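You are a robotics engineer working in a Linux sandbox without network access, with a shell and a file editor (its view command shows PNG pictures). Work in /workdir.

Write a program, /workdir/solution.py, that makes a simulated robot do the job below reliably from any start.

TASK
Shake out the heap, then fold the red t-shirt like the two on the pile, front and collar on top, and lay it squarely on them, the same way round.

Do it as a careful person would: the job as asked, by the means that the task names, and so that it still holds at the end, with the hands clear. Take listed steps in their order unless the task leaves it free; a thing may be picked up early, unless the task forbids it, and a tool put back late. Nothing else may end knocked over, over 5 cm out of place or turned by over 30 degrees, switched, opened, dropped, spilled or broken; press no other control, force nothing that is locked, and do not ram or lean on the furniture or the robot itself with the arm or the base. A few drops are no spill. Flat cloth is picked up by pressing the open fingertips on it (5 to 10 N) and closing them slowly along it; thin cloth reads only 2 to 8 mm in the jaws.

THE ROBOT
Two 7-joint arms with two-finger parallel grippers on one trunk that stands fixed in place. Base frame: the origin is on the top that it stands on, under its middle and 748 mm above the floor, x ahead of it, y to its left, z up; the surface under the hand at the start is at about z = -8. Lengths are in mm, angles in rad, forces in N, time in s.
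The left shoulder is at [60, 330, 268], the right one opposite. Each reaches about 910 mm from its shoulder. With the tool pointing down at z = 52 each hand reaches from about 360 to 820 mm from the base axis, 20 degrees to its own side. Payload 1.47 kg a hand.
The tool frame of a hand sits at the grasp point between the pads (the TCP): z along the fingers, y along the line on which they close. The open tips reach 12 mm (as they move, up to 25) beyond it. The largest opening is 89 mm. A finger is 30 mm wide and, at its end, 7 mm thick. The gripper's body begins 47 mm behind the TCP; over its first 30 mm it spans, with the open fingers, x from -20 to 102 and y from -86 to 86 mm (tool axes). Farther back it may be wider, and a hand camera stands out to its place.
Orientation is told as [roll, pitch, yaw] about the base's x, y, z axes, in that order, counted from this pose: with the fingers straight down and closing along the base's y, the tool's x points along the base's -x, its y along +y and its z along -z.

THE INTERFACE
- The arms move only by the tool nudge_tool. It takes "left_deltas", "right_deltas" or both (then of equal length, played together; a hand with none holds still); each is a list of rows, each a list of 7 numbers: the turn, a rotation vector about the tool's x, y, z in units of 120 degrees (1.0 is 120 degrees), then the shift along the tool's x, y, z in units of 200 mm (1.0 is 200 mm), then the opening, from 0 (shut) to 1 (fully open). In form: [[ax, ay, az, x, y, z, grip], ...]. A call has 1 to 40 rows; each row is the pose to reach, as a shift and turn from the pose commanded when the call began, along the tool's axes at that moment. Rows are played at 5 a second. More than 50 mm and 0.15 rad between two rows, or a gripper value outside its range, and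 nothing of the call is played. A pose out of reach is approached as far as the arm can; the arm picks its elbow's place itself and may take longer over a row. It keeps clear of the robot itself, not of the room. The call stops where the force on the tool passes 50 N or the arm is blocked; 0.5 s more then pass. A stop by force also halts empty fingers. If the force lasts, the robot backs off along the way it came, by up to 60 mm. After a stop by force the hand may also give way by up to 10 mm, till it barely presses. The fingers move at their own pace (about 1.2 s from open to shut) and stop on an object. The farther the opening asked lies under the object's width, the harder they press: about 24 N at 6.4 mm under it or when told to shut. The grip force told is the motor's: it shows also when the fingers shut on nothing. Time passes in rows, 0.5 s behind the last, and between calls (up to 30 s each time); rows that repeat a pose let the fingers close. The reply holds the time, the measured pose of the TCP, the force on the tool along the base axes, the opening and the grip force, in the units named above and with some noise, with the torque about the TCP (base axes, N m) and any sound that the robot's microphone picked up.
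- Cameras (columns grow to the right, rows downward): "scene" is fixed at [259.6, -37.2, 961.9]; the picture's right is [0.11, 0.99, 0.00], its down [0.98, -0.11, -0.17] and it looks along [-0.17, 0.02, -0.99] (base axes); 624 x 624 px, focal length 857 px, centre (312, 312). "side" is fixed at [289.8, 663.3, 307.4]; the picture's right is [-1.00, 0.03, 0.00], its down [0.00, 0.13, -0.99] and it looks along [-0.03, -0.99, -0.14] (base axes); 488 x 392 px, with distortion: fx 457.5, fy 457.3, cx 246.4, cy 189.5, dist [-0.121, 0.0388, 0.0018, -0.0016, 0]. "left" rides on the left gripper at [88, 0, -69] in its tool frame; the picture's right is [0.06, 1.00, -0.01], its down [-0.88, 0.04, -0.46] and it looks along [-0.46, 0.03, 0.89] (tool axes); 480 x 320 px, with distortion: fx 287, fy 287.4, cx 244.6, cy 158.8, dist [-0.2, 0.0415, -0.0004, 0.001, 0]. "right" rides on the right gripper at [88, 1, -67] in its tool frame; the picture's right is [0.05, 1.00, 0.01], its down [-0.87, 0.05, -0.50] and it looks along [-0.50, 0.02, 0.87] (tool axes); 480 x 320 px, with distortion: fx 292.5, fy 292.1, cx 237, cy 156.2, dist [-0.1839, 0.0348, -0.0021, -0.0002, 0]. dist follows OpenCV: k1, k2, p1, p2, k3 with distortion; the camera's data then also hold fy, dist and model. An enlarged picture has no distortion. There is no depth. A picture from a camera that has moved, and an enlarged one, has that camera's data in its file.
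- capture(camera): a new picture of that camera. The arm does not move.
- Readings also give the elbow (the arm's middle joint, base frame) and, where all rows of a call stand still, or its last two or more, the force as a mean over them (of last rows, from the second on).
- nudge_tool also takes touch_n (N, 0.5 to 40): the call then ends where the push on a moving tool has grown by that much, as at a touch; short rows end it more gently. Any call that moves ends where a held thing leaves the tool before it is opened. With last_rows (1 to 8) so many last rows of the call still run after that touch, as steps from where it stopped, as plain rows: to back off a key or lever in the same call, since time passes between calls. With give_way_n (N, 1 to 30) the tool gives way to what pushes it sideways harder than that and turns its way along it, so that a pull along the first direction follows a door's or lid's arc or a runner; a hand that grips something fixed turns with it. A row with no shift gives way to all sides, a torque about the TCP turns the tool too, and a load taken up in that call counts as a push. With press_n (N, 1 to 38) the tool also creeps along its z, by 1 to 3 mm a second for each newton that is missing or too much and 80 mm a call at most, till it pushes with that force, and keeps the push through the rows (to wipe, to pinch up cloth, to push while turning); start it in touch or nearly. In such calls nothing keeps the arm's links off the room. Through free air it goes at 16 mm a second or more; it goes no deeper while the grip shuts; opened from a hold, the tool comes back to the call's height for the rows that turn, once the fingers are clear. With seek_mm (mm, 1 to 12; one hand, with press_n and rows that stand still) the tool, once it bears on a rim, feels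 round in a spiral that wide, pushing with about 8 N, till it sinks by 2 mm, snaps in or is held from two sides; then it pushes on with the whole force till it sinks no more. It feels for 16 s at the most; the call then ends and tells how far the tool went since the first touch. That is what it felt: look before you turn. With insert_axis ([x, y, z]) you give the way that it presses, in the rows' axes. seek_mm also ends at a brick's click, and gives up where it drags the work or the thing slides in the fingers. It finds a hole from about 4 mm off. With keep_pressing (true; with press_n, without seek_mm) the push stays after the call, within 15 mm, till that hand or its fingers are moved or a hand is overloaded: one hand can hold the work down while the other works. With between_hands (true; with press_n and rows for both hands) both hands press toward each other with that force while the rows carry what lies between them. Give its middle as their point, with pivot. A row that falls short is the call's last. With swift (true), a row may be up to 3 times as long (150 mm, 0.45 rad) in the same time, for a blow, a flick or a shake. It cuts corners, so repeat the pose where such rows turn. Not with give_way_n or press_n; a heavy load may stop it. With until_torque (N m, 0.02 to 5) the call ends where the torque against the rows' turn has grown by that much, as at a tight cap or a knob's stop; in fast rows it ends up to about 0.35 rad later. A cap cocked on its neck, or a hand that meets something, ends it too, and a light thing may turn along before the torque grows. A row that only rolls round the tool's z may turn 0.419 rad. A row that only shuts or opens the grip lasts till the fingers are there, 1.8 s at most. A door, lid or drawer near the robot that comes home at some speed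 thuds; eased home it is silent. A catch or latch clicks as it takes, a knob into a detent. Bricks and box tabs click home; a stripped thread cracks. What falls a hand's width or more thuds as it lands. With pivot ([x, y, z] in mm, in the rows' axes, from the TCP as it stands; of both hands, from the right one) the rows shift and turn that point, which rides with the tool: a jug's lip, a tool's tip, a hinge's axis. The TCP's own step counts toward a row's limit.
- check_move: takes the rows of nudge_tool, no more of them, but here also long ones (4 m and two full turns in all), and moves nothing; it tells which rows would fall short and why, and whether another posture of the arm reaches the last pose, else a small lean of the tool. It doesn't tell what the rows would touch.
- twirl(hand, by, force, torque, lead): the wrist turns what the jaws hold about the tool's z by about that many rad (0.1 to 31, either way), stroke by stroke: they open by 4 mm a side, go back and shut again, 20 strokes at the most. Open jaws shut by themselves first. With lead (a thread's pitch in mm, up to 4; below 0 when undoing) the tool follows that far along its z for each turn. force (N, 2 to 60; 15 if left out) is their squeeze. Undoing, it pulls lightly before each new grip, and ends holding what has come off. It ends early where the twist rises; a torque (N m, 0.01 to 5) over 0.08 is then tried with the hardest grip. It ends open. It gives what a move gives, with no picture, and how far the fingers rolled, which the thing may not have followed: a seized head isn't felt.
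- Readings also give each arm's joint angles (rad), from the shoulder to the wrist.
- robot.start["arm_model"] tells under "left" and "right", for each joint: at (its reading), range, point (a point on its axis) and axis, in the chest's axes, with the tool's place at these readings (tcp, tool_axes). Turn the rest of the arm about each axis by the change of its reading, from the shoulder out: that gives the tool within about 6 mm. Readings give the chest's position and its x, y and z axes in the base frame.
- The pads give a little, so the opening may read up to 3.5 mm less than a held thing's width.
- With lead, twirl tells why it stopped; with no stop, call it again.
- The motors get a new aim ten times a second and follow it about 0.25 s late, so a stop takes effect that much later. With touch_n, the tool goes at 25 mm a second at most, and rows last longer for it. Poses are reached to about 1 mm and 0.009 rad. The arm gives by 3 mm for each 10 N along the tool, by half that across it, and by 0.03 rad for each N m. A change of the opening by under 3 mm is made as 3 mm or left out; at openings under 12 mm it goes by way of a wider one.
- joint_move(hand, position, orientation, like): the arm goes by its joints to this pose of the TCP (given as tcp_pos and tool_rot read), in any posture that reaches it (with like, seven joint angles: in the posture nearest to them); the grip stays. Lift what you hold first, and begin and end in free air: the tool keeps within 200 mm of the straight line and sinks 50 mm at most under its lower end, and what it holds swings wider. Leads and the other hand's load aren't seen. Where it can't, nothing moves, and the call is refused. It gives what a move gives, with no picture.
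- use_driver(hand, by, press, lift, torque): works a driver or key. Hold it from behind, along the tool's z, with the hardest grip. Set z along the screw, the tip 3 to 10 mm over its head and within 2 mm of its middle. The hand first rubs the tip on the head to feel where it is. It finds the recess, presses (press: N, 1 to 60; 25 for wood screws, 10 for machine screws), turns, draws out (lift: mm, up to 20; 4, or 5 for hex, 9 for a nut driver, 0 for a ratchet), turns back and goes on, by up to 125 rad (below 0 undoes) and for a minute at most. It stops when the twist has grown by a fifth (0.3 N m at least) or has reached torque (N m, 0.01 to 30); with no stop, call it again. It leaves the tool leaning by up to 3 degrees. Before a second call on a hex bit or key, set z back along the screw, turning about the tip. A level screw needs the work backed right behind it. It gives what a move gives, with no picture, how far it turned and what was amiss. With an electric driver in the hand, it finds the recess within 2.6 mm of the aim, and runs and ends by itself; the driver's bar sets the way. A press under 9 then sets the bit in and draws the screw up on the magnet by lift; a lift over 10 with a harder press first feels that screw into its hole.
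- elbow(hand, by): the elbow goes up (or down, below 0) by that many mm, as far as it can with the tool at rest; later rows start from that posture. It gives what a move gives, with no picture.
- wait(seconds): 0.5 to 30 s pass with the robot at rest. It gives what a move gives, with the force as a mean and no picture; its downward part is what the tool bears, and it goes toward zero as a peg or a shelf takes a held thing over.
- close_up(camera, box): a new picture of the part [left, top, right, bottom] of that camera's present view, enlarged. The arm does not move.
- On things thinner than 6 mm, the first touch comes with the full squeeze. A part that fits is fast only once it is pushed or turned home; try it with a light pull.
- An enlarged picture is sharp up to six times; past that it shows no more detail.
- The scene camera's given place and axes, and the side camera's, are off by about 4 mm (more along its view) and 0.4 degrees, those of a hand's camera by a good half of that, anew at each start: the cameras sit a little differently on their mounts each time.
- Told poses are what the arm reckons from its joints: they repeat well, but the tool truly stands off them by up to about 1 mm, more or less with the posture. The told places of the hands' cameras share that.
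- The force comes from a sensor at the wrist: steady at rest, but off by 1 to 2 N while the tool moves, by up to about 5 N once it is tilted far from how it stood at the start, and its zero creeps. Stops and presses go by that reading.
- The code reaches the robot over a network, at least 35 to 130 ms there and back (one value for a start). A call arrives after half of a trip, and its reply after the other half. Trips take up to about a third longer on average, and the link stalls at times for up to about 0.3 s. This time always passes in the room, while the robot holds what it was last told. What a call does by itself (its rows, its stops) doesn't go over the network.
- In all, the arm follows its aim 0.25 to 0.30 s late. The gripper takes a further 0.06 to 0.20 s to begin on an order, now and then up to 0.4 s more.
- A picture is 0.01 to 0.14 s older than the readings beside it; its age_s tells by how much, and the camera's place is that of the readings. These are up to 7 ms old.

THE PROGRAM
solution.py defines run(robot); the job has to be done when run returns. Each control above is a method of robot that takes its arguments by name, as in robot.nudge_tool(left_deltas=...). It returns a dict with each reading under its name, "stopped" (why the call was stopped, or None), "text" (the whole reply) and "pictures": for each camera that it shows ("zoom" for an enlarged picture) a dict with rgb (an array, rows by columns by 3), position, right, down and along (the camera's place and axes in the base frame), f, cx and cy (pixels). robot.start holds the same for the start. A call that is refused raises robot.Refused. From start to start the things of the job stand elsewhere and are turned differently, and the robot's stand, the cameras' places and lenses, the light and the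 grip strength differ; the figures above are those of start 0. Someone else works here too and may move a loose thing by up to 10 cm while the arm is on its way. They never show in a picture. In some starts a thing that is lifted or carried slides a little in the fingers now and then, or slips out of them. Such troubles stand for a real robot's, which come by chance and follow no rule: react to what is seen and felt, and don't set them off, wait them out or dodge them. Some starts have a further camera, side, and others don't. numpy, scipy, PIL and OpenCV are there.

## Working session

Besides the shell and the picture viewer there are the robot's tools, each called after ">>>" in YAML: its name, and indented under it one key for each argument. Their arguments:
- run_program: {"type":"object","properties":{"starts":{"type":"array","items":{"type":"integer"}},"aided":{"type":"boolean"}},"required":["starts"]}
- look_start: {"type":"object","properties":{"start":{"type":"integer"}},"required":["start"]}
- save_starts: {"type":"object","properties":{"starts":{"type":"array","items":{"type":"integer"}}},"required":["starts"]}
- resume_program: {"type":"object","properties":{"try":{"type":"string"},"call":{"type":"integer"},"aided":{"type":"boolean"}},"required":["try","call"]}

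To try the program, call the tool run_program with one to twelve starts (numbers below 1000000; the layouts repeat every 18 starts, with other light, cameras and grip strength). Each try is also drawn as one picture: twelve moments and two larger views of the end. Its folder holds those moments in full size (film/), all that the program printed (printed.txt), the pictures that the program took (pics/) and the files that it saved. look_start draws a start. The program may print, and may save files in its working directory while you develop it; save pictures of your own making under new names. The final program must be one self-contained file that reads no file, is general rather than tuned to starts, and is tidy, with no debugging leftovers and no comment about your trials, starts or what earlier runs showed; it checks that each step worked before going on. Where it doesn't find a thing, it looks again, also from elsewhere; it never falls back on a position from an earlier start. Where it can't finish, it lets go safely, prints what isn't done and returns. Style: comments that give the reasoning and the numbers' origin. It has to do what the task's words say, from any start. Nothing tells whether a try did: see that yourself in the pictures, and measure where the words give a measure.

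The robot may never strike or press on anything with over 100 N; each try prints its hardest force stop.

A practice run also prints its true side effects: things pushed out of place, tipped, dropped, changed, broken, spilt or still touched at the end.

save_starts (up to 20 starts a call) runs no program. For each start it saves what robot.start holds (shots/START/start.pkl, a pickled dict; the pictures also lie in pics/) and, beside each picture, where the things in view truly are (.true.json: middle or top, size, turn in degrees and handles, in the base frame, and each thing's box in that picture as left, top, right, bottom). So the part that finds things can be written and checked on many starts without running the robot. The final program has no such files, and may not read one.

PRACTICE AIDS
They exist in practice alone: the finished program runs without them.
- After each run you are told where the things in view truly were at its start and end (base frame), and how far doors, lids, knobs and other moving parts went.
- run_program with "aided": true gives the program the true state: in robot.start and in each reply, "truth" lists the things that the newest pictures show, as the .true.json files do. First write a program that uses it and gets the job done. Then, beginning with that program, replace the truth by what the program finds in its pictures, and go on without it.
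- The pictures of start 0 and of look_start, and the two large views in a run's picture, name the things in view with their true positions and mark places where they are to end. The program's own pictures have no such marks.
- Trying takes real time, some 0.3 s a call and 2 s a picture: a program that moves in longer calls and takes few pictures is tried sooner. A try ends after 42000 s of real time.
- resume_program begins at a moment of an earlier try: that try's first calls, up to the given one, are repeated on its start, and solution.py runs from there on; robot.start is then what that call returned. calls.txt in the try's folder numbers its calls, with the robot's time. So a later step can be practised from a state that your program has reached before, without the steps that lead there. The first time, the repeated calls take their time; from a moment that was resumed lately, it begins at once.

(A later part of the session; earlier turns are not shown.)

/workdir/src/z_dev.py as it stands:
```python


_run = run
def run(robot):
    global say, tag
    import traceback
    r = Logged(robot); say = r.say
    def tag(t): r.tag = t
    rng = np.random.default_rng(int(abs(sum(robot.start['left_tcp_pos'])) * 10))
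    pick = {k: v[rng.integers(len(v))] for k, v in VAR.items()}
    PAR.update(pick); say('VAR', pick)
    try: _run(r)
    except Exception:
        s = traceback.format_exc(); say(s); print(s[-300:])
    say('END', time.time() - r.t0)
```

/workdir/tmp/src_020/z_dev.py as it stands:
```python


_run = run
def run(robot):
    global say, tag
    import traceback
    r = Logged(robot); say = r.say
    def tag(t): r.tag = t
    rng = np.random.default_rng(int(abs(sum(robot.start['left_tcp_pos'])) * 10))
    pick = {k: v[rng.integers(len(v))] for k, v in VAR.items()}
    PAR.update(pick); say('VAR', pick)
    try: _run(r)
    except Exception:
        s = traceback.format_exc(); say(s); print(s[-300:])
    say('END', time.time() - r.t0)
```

```bash
cd /workdir && cat build.sh && wc -l src/*.py && cat src/a_head.py
```

```text
#!/bin/bash
# ./build.sh -> final ; ./build.sh dev [extra.py] -> with log
cd /workdir
(cat src/[a-e]_*.py; echo; echo 'def say(*a): pass'; echo 'tag = say') > parts.py
if [ "$1" = dev ]; then cat src/[a-e]_*.py $2 devlog.py src/z_dev.py > solution.py
else cat src/[a-e]_*.py | grep -v '#D$' > solution.py; fi
python3 -m py_compile solution.py && wc -l solution.py
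    85 src/a_head.py
   404 src/b_see.py
   425 src/c_arm.py
   383 src/d_plan.py
   619 src/e_job.py
    15 src/z_dev.py
  1931 total
"""Shake out a heaped red t-shirt, fold it like those on the pile and lay it on them.

Lengths are in mm and angles in rad, in the base frame.
"""
import collections
import contextlib
import copy
import functools
import heapq
import itertools

import cv2
import numpy as np
from scipy import ndimage
from scipy.spatial.transform import Rotation

PI = np.pi
HANDS = ("left", "right")
SIDE = {"left": 1, "right": -1}
OTHER = {"left": "right", "right": "left"}
SHOULDER = {h: np.array([60.0, 330.0 * SIDE[h], 268.0]) for h in HANDS}
FULL_OPEN = 88.8
PAR = dict(hem_in=25, carry_in=28, taut=2, loops=9, bite=31, tilt=0.25, roll=6, redo=0, tries=2, hem_rise=14, rise=16, end=38, pat=6, sleeve_rise=16, lead=30, press=6)


class Setback(Exception):
    """A step did not work; the shirt has to be looked at anew."""


class Missed(Setback):
    """A grip failed. Once put back, the shirt may lie as it did before."""


class Impossible(Exception):
    """The job cannot go on."""


# ---------------------------------------------------------------- plane geometry

def heading(angle):
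    return np.stack([np.cos(angle), np.sin(angle)], -1)


def angle_of(v):
    return np.arctan2(v[..., 1], v[..., 0])


def left_of(v):
    return np.array([-v[1], v[0]])


def norm(v):
    return np.linalg.norm(v, axis=-1)


def unit(v):
    return v / np.maximum(norm(v), 1e-9)[..., None]


def dot(a, b):
    return (a * b).sum(-1)


def distances(a, b):
    """From each of the points a to each of the points b."""
    pa, pb = a.reshape(-1, a.shape[-1]), b.reshape(-1, b.shape[-1])
    squares = dot(pa, pa)[:, None] + dot(pb, pb) - 2 * pa @ pb.T
    return np.sqrt(np.maximum(squares, 0)).reshape(a.shape[:-1] + b.shape[:-1])


def wrap(angle, period=2 * PI):
    return (angle + period / 2) % period - period / 2


def excess(value, scale):
    """A soft limit: nothing below zero, 1 at `scale`, growing as the square."""
    return (np.maximum(value, 0) / scale) ** 2


def limit(beyond, warning):
    """The cost of going `beyond` a limit: it sets in `warning` before it, is 3 at the limit and
    soars past it."""
    return 3 * excess(beyond + warning, warning) + excess(beyond, warning / 60)
```

```bash
cd /workdir && cat src/b_see.py
```

```text
# ---------------------------------------------------------------- pictures

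def project(picture, points):
    """Pixel places (of pixel corners, as cx and cy are) of points in the base frame."""
    rays = points - picture["position"]
    depth = np.maximum(rays @ picture["along"], 1e-3)
    x, y = rays @ picture["right"] / depth, rays @ picture["down"] / depth
    if "dist" in picture:
        k1, k2, p1, p2, k3 = picture["dist"]
        r2 = np.minimum(x * x + y * y, 2.5)      # the lens formula holds only inside the picture
        gain = 1 + r2 * (k1 + r2 * (k2 + r2 * k3))
        x, y = np.clip(x, -9, 9), np.clip(y, -9, 9)
        x, y = (x * gain + 2 * p1 * x * y + p2 * (r2 + 2 * x * x),
                y * gain + 2 * p2 * x * y + p1 * (r2 + 2 * y * y))
    return np.stack([picture["cx"] + picture["f"] * x, picture["cy"] + picture.get("fy", picture["f"]) * y], -1)


class Grid:
    """Cells of a level plane: rows run along `axis`, columns to the left of it."""

    def __init__(self, middle, half, cell=1.0, axis=(1.0, 0.0)):
        self.cell = cell
        self.axes = np.array([axis, left_of(axis)], float)
        half = np.broadcast_to(half, 2).astype(float)
        self.origin = np.asarray(middle, float) - half @ self.axes
        self.shape = tuple(int(n) + 1 for n in 2 * half / cell)

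    def place(self, cells):
        return self.origin + (np.asarray(cells) * self.cell) @ self.axes

    def places(self):
        return self.place(np.stack(np.indices(self.shape), -1))

    def read(self, field, places, outside=0.0):
        cells = (places - self.origin) @ self.axes.T / self.cell
        return ndimage.map_coordinates(field, np.moveaxis(cells, -1, 0), float, order=1, cval=outside)

    def view(self, picture, z):
        """The picture laid on the plane at height z, and which cells it covers."""
        pixels = project(picture, np.dstack([self.places(), np.full(self.shape, z)])).astype(np.float32) - 0.5
        rgb = cv2.remap(picture["rgb"].astype(np.float32), pixels, None, cv2.INTER_LINEAR, borderMode=cv2.BORDER_REPLICATE)
        size = np.array(picture["rgb"].shape[1::-1])
        return rgb, ((pixels > 1) & (pixels < size - 2)).all(-1)


def disc(radius):
    size = 2 * int(round(radius)) + 1
    return cv2.getStructuringElement(cv2.MORPH_ELLIPSE, (size, size))


def grow(mask, radius):
    return cv2.dilate(mask.astype(np.uint8), disc(radius)) > 0


def shrink(mask, radius):
    return cv2.erode(mask.astype(np.uint8), disc(radius)) > 0


def blur(field, sigma):
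    return cv2.GaussianBlur(field.astype(np.float32), (0, 0), sigma)


def largest_part(mask, within=True):
    labels = ndimage.label(mask)[0]
    return mask & (labels == np.bincount(labels[mask & within], minlength=1).argmax())


def hues(rgb):
    """Each colour's share of the sum: the same in light and shade. The 6 grey levels keep
    near-black pixels neutral."""
    return (rgb + 6) / (rgb + 6).sum(-1, keepdims=True)


def redness(rgb):
    """Whatever the colour cast, wood and yellow cloth have their green about halfway between
    red and blue or above, and red cloth far below."""
    return hues(rgb) @ [1, -2, 1]


def yellowness(rgb):
    """Wood may have nearly the yellow cloth's hue, but is darker and paler."""
    return np.minimum(rgb[..., 0], 1.25 * rgb[..., 1]) - 1.25 * rgb[..., 2]


def red_cloth(rgb, seen, cell):
    """The largest patch of red cloth, or None."""
    rgb = blur(rgb, 1.0 / cell)
    hue, red = hues(rgb), redness(rgb) * seen
    # The cloth is 0.2 or more above grey and above the wood, which fills much of any picture.
    least = 0.11 + max(0, np.percentile(np.append(red[seen], 0), 30))
    core = largest_part(shrink(red > max(least, 0.65 * blur(red, 15 / cell).max()), 12 / cell))
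    around = grow(core, 70 / cell) & ~grow(core, 30 / cell) & seen
    if core.sum() * cell ** 2 < 1500 or not around.any():
        return None
    cloth, ground = np.median(hue[core], 0), np.median(hue[around], 0)
    mask = ((hue - ground) @ (cloth - ground) > 0.5 * dot(cloth - ground, cloth - ground)) & seen
    # Leads and plugs are 12 mm thick at most: cut off what is that thin, but keep the corners.
    body = ndimage.binary_propagation(core, mask=grow(shrink(mask, 8 / cell), 8 / cell) | core)
    return ndimage.binary_fill_holes(largest_part(mask & grow(body, 6 / cell)))


class Outline:
    """A patch of cloth as seen from above."""

    def __init__(self, grid, mask):
        self.grid, self.mask = grid, mask
        contour = max(cv2.findContours(mask.astype(np.uint8), cv2.RETR_EXTERNAL, cv2.CHAIN_APPROX_NONE)[0], key=len)
        self.edge = grid.place(contour[:, 0, ::-1])
        self.middle = grid.place(ndimage.center_of_mass(mask))
        self.area = mask.sum() * grid.cell ** 2

    def covers(self, places):
        return self.grid.read(self.mask.view(np.uint8), places) > 0.5

    def reach(self, starts, direction):
        """How far from each start, along the direction, the last of the cloth lies."""
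        steps = np.arange(-100.0, 600.0)
        inside = self.covers(np.asarray(starts)[..., None, :] + steps[:, None] * direction)
        return np.where(inside, steps, steps[0]).max(-1) + 0.5


def fit_line(s, values):
    """Value at s = 0, slope and typical miss of a line through the points, outliers ignored."""
    i, j = np.triu_indices(len(s), max(1, len(s) // 3))
    slope = np.median((values[j] - values[i]) / (s[j] - s[i]))
    level = np.median(values - slope * s)
    return level, slope, np.mean(abs(values - level - slope * s))


class Body:
    """A shirt, open or folded, whose lower end lies flat. `hem` is the middle of that end, `up`
    points to the collar and `across` to the left of that; corners[+1] and [-1] are the end's
    corners. The sides are taken to be straight for `straight` times the width."""

    def __init__(self, outline, hem, up, width, straight=0.5):
        self.outline = outline
        for _ in range(2):
            across = left_of(up)
            along = np.linspace(0.1, straight, 20) * width
            sides = {s: fit_line(along, outline.reach(hem + along[:, None] * up, s * across)) for s in (1, -1)}
            over = np.linspace(-0.43, 0.43, 30) * width
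            end = fit_line(over, outline.reach(hem + over[:, None] * across, -up))
            self.corners = {s: hem + s * sides[s][0] * across - (end[0] + s * sides[s][0] * end[1]) * up for s in (1, -1)}
            hem = (self.corners[1] + self.corners[-1]) / 2
            width = sum(level + slope * along.mean() for level, slope, _ in sides.values())
            up = unit(up + (sides[1][1] - sides[-1][1]) / 2 * across)
        self.hem, self.up, self.across, self.width = hem, up, left_of(up), width
        self.roughness = end[2] + sides[1][2] + sides[-1][2] + 20 * (abs(end[1]) + abs(sides[1][1] + sides[-1][1]))
        self.length = self.top(np.linspace(-0.25, 0.25, 41) * width).max()

    def at(self, along, over=0.0):
        return self.hem + np.multiply.outer(along, self.up) + np.multiply.outer(over, self.across)

    def top(self, over):
        return self.outline.reach(self.at(0.0, over), self.up)

    def moved(self, by):
        grid = copy.copy(self.outline.grid)
        grid.origin = grid.origin + by
        return Body(Outline(grid, self.outline.mask), self.hem + by, self.up, self.width)


def find_body(outline, least_width, most_width):
    """Find the hem as the end of the outline that best fills a rectangle, or give None."""
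    places = outline.grid.place(np.argwhere(outline.mask[::4, ::4]) * 4)
    share = (4 * outline.grid.cell) ** 2
    found = []
    for angle in np.radians(np.arange(0, 360, 2)):
        up = heading(angle)
        along, over = places @ up, places @ left_of(up)
        depth = 0.6 * least_width       # well short of the sleeves
        end = along < along.min() + depth
        width = np.ptp(over[end]) + 4
        if least_width < width < most_width:
            hem = along.min() * up + (over[end].min() + over[end].max()) / 2 * left_of(up)
            found.append((end.sum() * share / (width * depth), hem, up, width))
    if not found:
        return None
    fill, *guess = max(found, key=lambda item: item[0])
    if fill < 0.8:
        return None
    body = Body(outline, *guess)
    return body if body.roughness < 16 and body.width > least_width else None


def folded_body(outline, up, straight=0.8):
    """The Body of a shirt whose collar points roughly along `up` and whose sides are straight
    for that share of its length."""
    width = sum(outline.reach(outline.middle - 20 * up, s * left_of(up)) for s in (1, -1))
    back, ahead = (outline.reach(outline.middle, s * up) for s in (-1, 1))
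    return Body(outline, outline.middle - back * up, up, width, straight * (back + ahead) / width)


def lies_flat(body):
    """An open t-shirt is 4/3 as long as wide. Its shoulders are level with each other and slope
    up to the collar's two peaks; a tuck spoils one of these."""
    peaks = np.array([body.top(s * np.linspace(0.06, 0.24, 19) * body.width).max() for s in (1, -1)])
    slopes = np.array([body.top(s * np.array([0.3, 0.4]) * body.width) for s in (1, -1)])
    return bool(body.roughness < 10 and peaks.min() > 1.28 * body.width and np.ptp(peaks) < 14
                and abs(slopes[0] - slopes[1]).max() < 25 and 12 < peaks.mean() - slopes[:, 1].mean() < 60
                and abs(collar_middle(body)) < 28)


def collar_middle(body):
    """How far to the left of the body's axis the collar's two peaks are centred. They stand
    80 to 100 mm apart."""
    overs = np.arange(-110.0, 111.0)
    top = np.maximum(body.top(overs), body.length - 45)
    peaked = ndimage.gaussian_filter1d(top, 3) - ndimage.gaussian_filter1d(top, 14, mode="nearest")
    middles, halves = np.arange(-45.0, 46.0), np.arange(34.0, 64.0)
    return middles[sum(np.interp(middles[:, None] + s * halves, overs, peaked) for s in (1, -1)).max(1).argmax()]


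def overhang(body):
    """How far anything sticks out beyond a folded shirt's sides and lower end."""
    off = body.outline.edge - body.hem
    return max((abs(off @ body.across) - body.width / 2).max(), -(off @ body.up).min())


NECKLINE_SHOWS = 2.2        # grain and creases score up to 1.6, a neckline 3 or more


def neckline(picture, z, body):
    """How plainly the front's deep neckline shows, in percent of brightness, and how far off
    the middle. It is a dark half oval between the collar's peaks; the back has none."""
    grid = Grid(body.at(body.length), 130, axis=body.up)
    light = np.log(grid.view(picture, z)[0].sum(-1) + 20)
    cloth = shrink(body.outline.covers(grid.places()), 3)
    darkness = 100 * cloth * (blur(light * cloth, 8) / (blur(cloth, 8) + 1e-6) - blur(light, 2))
    arc = heading(np.linspace(PI - 1.1, PI + 1.1, 24))
    shapes = np.array(list(itertools.product(range(-25, 16, 2), range(-36, 37, 3), (48, 60), (46, 54, 62))))
    marks = grid.read(darkness, grid.place(130 + shapes[:, None, :2] + shapes[:, None, 2:] * arc))
    scores = np.sort(marks)[:, :16].mean(1)        # a crease darkens only a part of the arc
    return scores.max(), shapes[scores.argmax(), 1]


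def yellow_lead(grid, rgb, seen):
    """By how much a shirt-sized patch at each cell is yellower than a ring round it."""
    yellow = blur(np.maximum(yellowness(rgb), 0) * seen, 10 / grid.cell)
    every = int(20 / grid.cell)
    around = ndimage.percentile_filter(yellow[::every, ::every], 85, footprint=disc(11) > np.pad(disc(8), 3))
    return blur(cv2.erode(yellow, disc(40 / grid.cell)), 30 / grid.cell) - cv2.resize(around, yellow.shape[::-1])


def find_pile(picture, z, near):
    """The folded yellow shirt about that place as a Body, or None."""
    for _ in range(2):      # the second round starts from the true middle
        grid = Grid(near, 230, 2.0)
        marks = np.array([cv2.GC_FGD, cv2.GC_PR_FGD, cv2.GC_PR_BGD, cv2.GC_BGD], np.uint8)[
            np.digitize(norm(grid.places() - near), [45, 85, 195])]
        cv2.grabCut(grid.view(picture, z)[0].astype(np.uint8), marks, None, None, None, 4, cv2.GC_INIT_WITH_MASK)
        mask = ndimage.binary_fill_holes(marks % 2 == 1)
        outline = Outline(grid, mask & grow(largest_part(shrink(mask, 10)), 16))
        near = outline.middle
    _, size, angle = cv2.minAreaRect(outline.edge.astype(np.float32))
    if min(size) < 130 or max(size) > 300 or outline.area < 0.83 * size[0] * size[1]:
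        return None
    bodies = [folded_body(outline, heading(np.radians(angle) + k * PI / 2)) for k in range(4)]
    pile = max(bodies, key=lambda body: neckline(picture, z, body)[0] - 0.3 * body.roughness)
    return pile if pile.roughness < 11 and neckline(picture, z, pile)[0] > NECKLINE_SHOWS else None


def matching_height(first, second, middle, heights):
    """The height at which two pictures of the cloth round `middle` agree best."""
    grid, scores = Grid(middle, 65), []
    for z in heights:
        a, b = (blur(grey, 1) - blur(grey, 8) for grey in (grid.view(p, z)[0].sum(-1) for p in (first, second)))
        scores.append(np.corrcoef(a.ravel(), b.ravel())[0, 1])
    return heights[np.argmax(scores)]


def drift(picture, z, outline, middle, half, tint):
    """How far the part of an outline round `middle` has been moved, as a hand's camera sees it
    from close by. It is zero unless another place fits its edge far better."""
    cell, span = 3.0, 37        # things get moved by 100 mm at most
    rgb, seen = Grid(middle, half + span * cell, cell).view(picture, z)
    seen &= ~grow(rgb.max(-1) < 0.5 * np.percentile(rgb.max(-1), 80), 2)      # the black fingers
    if tint is not redness:
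        seen &= ~grow(redness(rgb) > 0.18, 2)                                 # the shirt in them
    cloth = outline.covers(Grid(middle, half, cell).places())
    contrast, shown = 0.0, True
    for sign, band in ((1, shrink(cloth, 2) & ~shrink(cloth, 8)), (-1, grow(cloth, 8) & ~grow(cloth, 2))):
        total, count = (cv2.matchTemplate(field.astype(np.float32), band.astype(np.float32), cv2.TM_CCORR)
                        for field in (tint(rgb) * seen, seen))
        contrast, shown = contrast + sign * total / (count + 1), shown & (count > 0.3 * band.sum())
    best = np.unravel_index((contrast * shown).argmax(), shown.shape)
    moved = shown[span, span] and contrast[span, span] < 0.5 * contrast[best]
    return (np.array(best) - span) * cell * moved


# ---------------------------------------------------------------- the bench

def bare_wood(grid, rgb, seen):
    """Which cells are bare bench. Its grain runs roughly along the grid's rows."""
    colour = np.log(blur(rgb, 0.7) + 8)
    ahead = seen & (norm((grid.places() - (330, 0)) / (180, 400)) < 1)
    tint = blur(colour, 1.5) - np.median(colour[ahead], 0)
    shade = np.maximum(-tint.mean(-1), 0)       # dark corners of a picture are also greyer
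    wooden = seen & (np.ptp(tint, axis=-1) < 0.27 + 0.2 * shade) & (shade < 0.8) & (tint.mean(-1) < 0.35)
    # The floor may have the wood's colour, but there is a step at the bench's end.
    wooden &= norm(ndimage.gaussian_filter1d(colour, 1.0, axis=1, order=1)) < 0.12
    # Leads are too thin to show their colour, but they interrupt the grain.
    odd = norm(colour - ndimage.median_filter(colour, (1, 13, 1)))
    noise = np.median(odd[ahead])
    thin = ndimage.binary_propagation(odd > 0.1 + 3 * noise, np.ones((3, 3)), odd > 0.04 + 2.5 * noise)
    labels, _ = ndimage.label(thin | ~wooden, np.ones((3, 3)))
    return largest_part(shrink((labels == 0) | (np.bincount(labels.ravel())[labels] < 10), 1), ahead)


def far_edge(grid, views):
    """The bench's far edge as (normal, distance), from pairs of colours and bare cells: the
    first straight line across at which the wood ends or its colour steps."""
    def lines(ahead):
        strip = Grid(580 * ahead, (280, 260), 4.0, ahead).places()
        colours = [[grid.read(np.log(rgb[..., k] + 8), strip) for k in range(3)] for rgb, _ in views]
        return strip[:, 0] @ ahead, np.array(colours), np.array([[grid.read(1.0 * bare, strip)] for _, bare in views])

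    ahead = max(heading(np.radians(np.arange(-20, 20.1, 0.5))),
                key=lambda way: (np.diff(lines(way)[1].mean(-1)[..., 48:118]) ** 2).sum())
    depths, colours, bare = lines(ahead)
    colour = ((colours * bare).sum(-1) / (bare.sum(-1) + 1e-6)).mean(0).T
    share = bare.mean(-1).min((0, 1))
    for row in np.flatnonzero(depths > 480):
        usual = np.median(colour[row - 25:row - 3], 0)
        grain, change = abs((colour[row - 40:row - 3] - usual).mean(1)).max(), colour[row] - usual
        if share[row] < 0.5 * share[row - 5] or np.ptp(change) > 0.1 or abs(change.mean()) > 0.08 + grain:
            break
    return ahead, depths[row]


def floor_shows(pictures, ahead, depth):
    """Whether two pictures agree on the floor's pattern, 748 mm down, beyond the bench's edge."""
    grid, shown, patterns = Grid((1000, 0), (400, 700), 5.0), True, []
    for picture in pictures:
        (rgb, seen), eye = grid.view(picture, -748), picture["position"]
        shown &= seen & ((eye[:2] + (grid.places() - eye[:2]) * eye[2] / (eye[2] + 748)) @ ahead > depth + 10)
        grey = blur(rgb.sum(-1), 1.5)
        patterns.append(np.sign(grey - ndimage.gaussian_filter1d(grey, 6)))
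    agreement = (patterns[0] * patterns[1])[shrink(shown, 5)]
    return len(agreement) > 4000 and agreement.mean() > 0.18        # chance gives up to 0.1


class Room:
    """What the arms and the shirt have to keep clear of. Unless the floor shows there, a wall is
    taken to stand at the bench's far edge; there may also be one right behind the robot's feet."""

    def __init__(self):
        self.grid = Grid((390, 0), (520, 900), 4.0)
        self.level = 0.0                                # the robot stands on the bench
        self.ahead, self.depth = heading(0.0), 560.0    # no farther than the hands are at first
        self.walled = True
        self.heights = self.margins = np.zeros(self.grid.shape)
        self.pile, self.pile_top = None, None

    def on_bench(self, places):
        return places @ self.ahead < self.depth

    def survey(self, pictures):
        grid, places = self.grid, self.grid.places()
        shown = [grid.view(picture, self.level) for picture in pictures]
        views = [(rgb, bare_wood(grid, rgb, seen)) for rgb, seen in shown]
        self.ahead, self.depth = far_edge(grid, views[:2])
        self.walled = not floor_shows(pictures[:2], self.ahead, self.depth)
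        free = np.any([bare for _, bare in views], 0)
        for rgb, seen in shown:
            shirt = red_cloth(rgb, seen & self.on_bench(places) & ndimage.binary_fill_holes(grow(free, 20)), grid.cell)
            if shirt is not None:
                free |= grow(shirt, 24 / grid.cell)     # with its shadow
        # Without depth, take a thing to be twice as high as it is wide, up to a chart's height.
        things = ~free & self.on_bench(places) & (places[..., 0] > 300)
        self.heights = cv2.dilate(np.minimum(270, 4 * grid.cell * ndimage.distance_transform_edt(things)), disc(10))
        feet = (norm(places) < 60) | (abs(abs(places) - (60, 330)).max(-1) < 72)
        # A gap narrower than 130 mm, such as that inside a lead's loop, is of no use.
        free &= grow(shrink(free, 65 / grid.cell), 85 / grid.cell) & ~feet & self.on_bench(places)
        self.margins = grid.cell * (ndimage.distance_transform_edt(free) - ndimage.distance_transform_edt(~free))

    def set_pile(self, pile, top):
        self.pile, self.pile_top = pile, top
        self.heights = self.heights * (norm(self.grid.places() - pile.outline.middle) > 300)

    def off_pile(self, places):
        pile = self.pile
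        off = places - pile.at(pile.length / 2)
        beyond = abs(np.stack([off @ pile.up, off @ pile.across], -1)) - (pile.length / 2 + 5, pile.width / 2 + 8)
        return norm(np.maximum(beyond, 0)) + np.minimum(beyond.max(-1), 0)

    def margin(self, places):
        """How far each place lies inside the free part of the bench."""
        return np.minimum(self.grid.read(self.margins, places, -99), self.off_pile(places))

    def cost(self, balls, spare=0.0):
        depths = balls[..., :2] @ self.ahead
        bottoms = (balls[..., 2] - BALL_RADII)[..., 3:]         # the fingers have to go low
        cost = (self.walled * limit((depths + BALL_RADII).max(-1) + spare + 5 - self.depth, 30)
                + limit(-150 - (depths - BALL_RADII).min(-1), 30)
                + excess((self.grid.read(self.heights, balls[..., 3:, :2]) - bottoms).max(-1), 40))
        if self.pile:
            tcp, camera = balls[..., 0, :], balls[..., 3, :]
            cost += limit(np.where(self.off_pile(camera[..., :2]) < 20, self.pile_top + 12, self.level) - bottoms[..., 0], 15)
            # Fingers that work on the bench must not catch the pile's edge.
            cost += (tcp[..., 2] < self.level + 38) * limit(15 - self.off_pile(tcp[..., :2]), 20)
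        return cost
```

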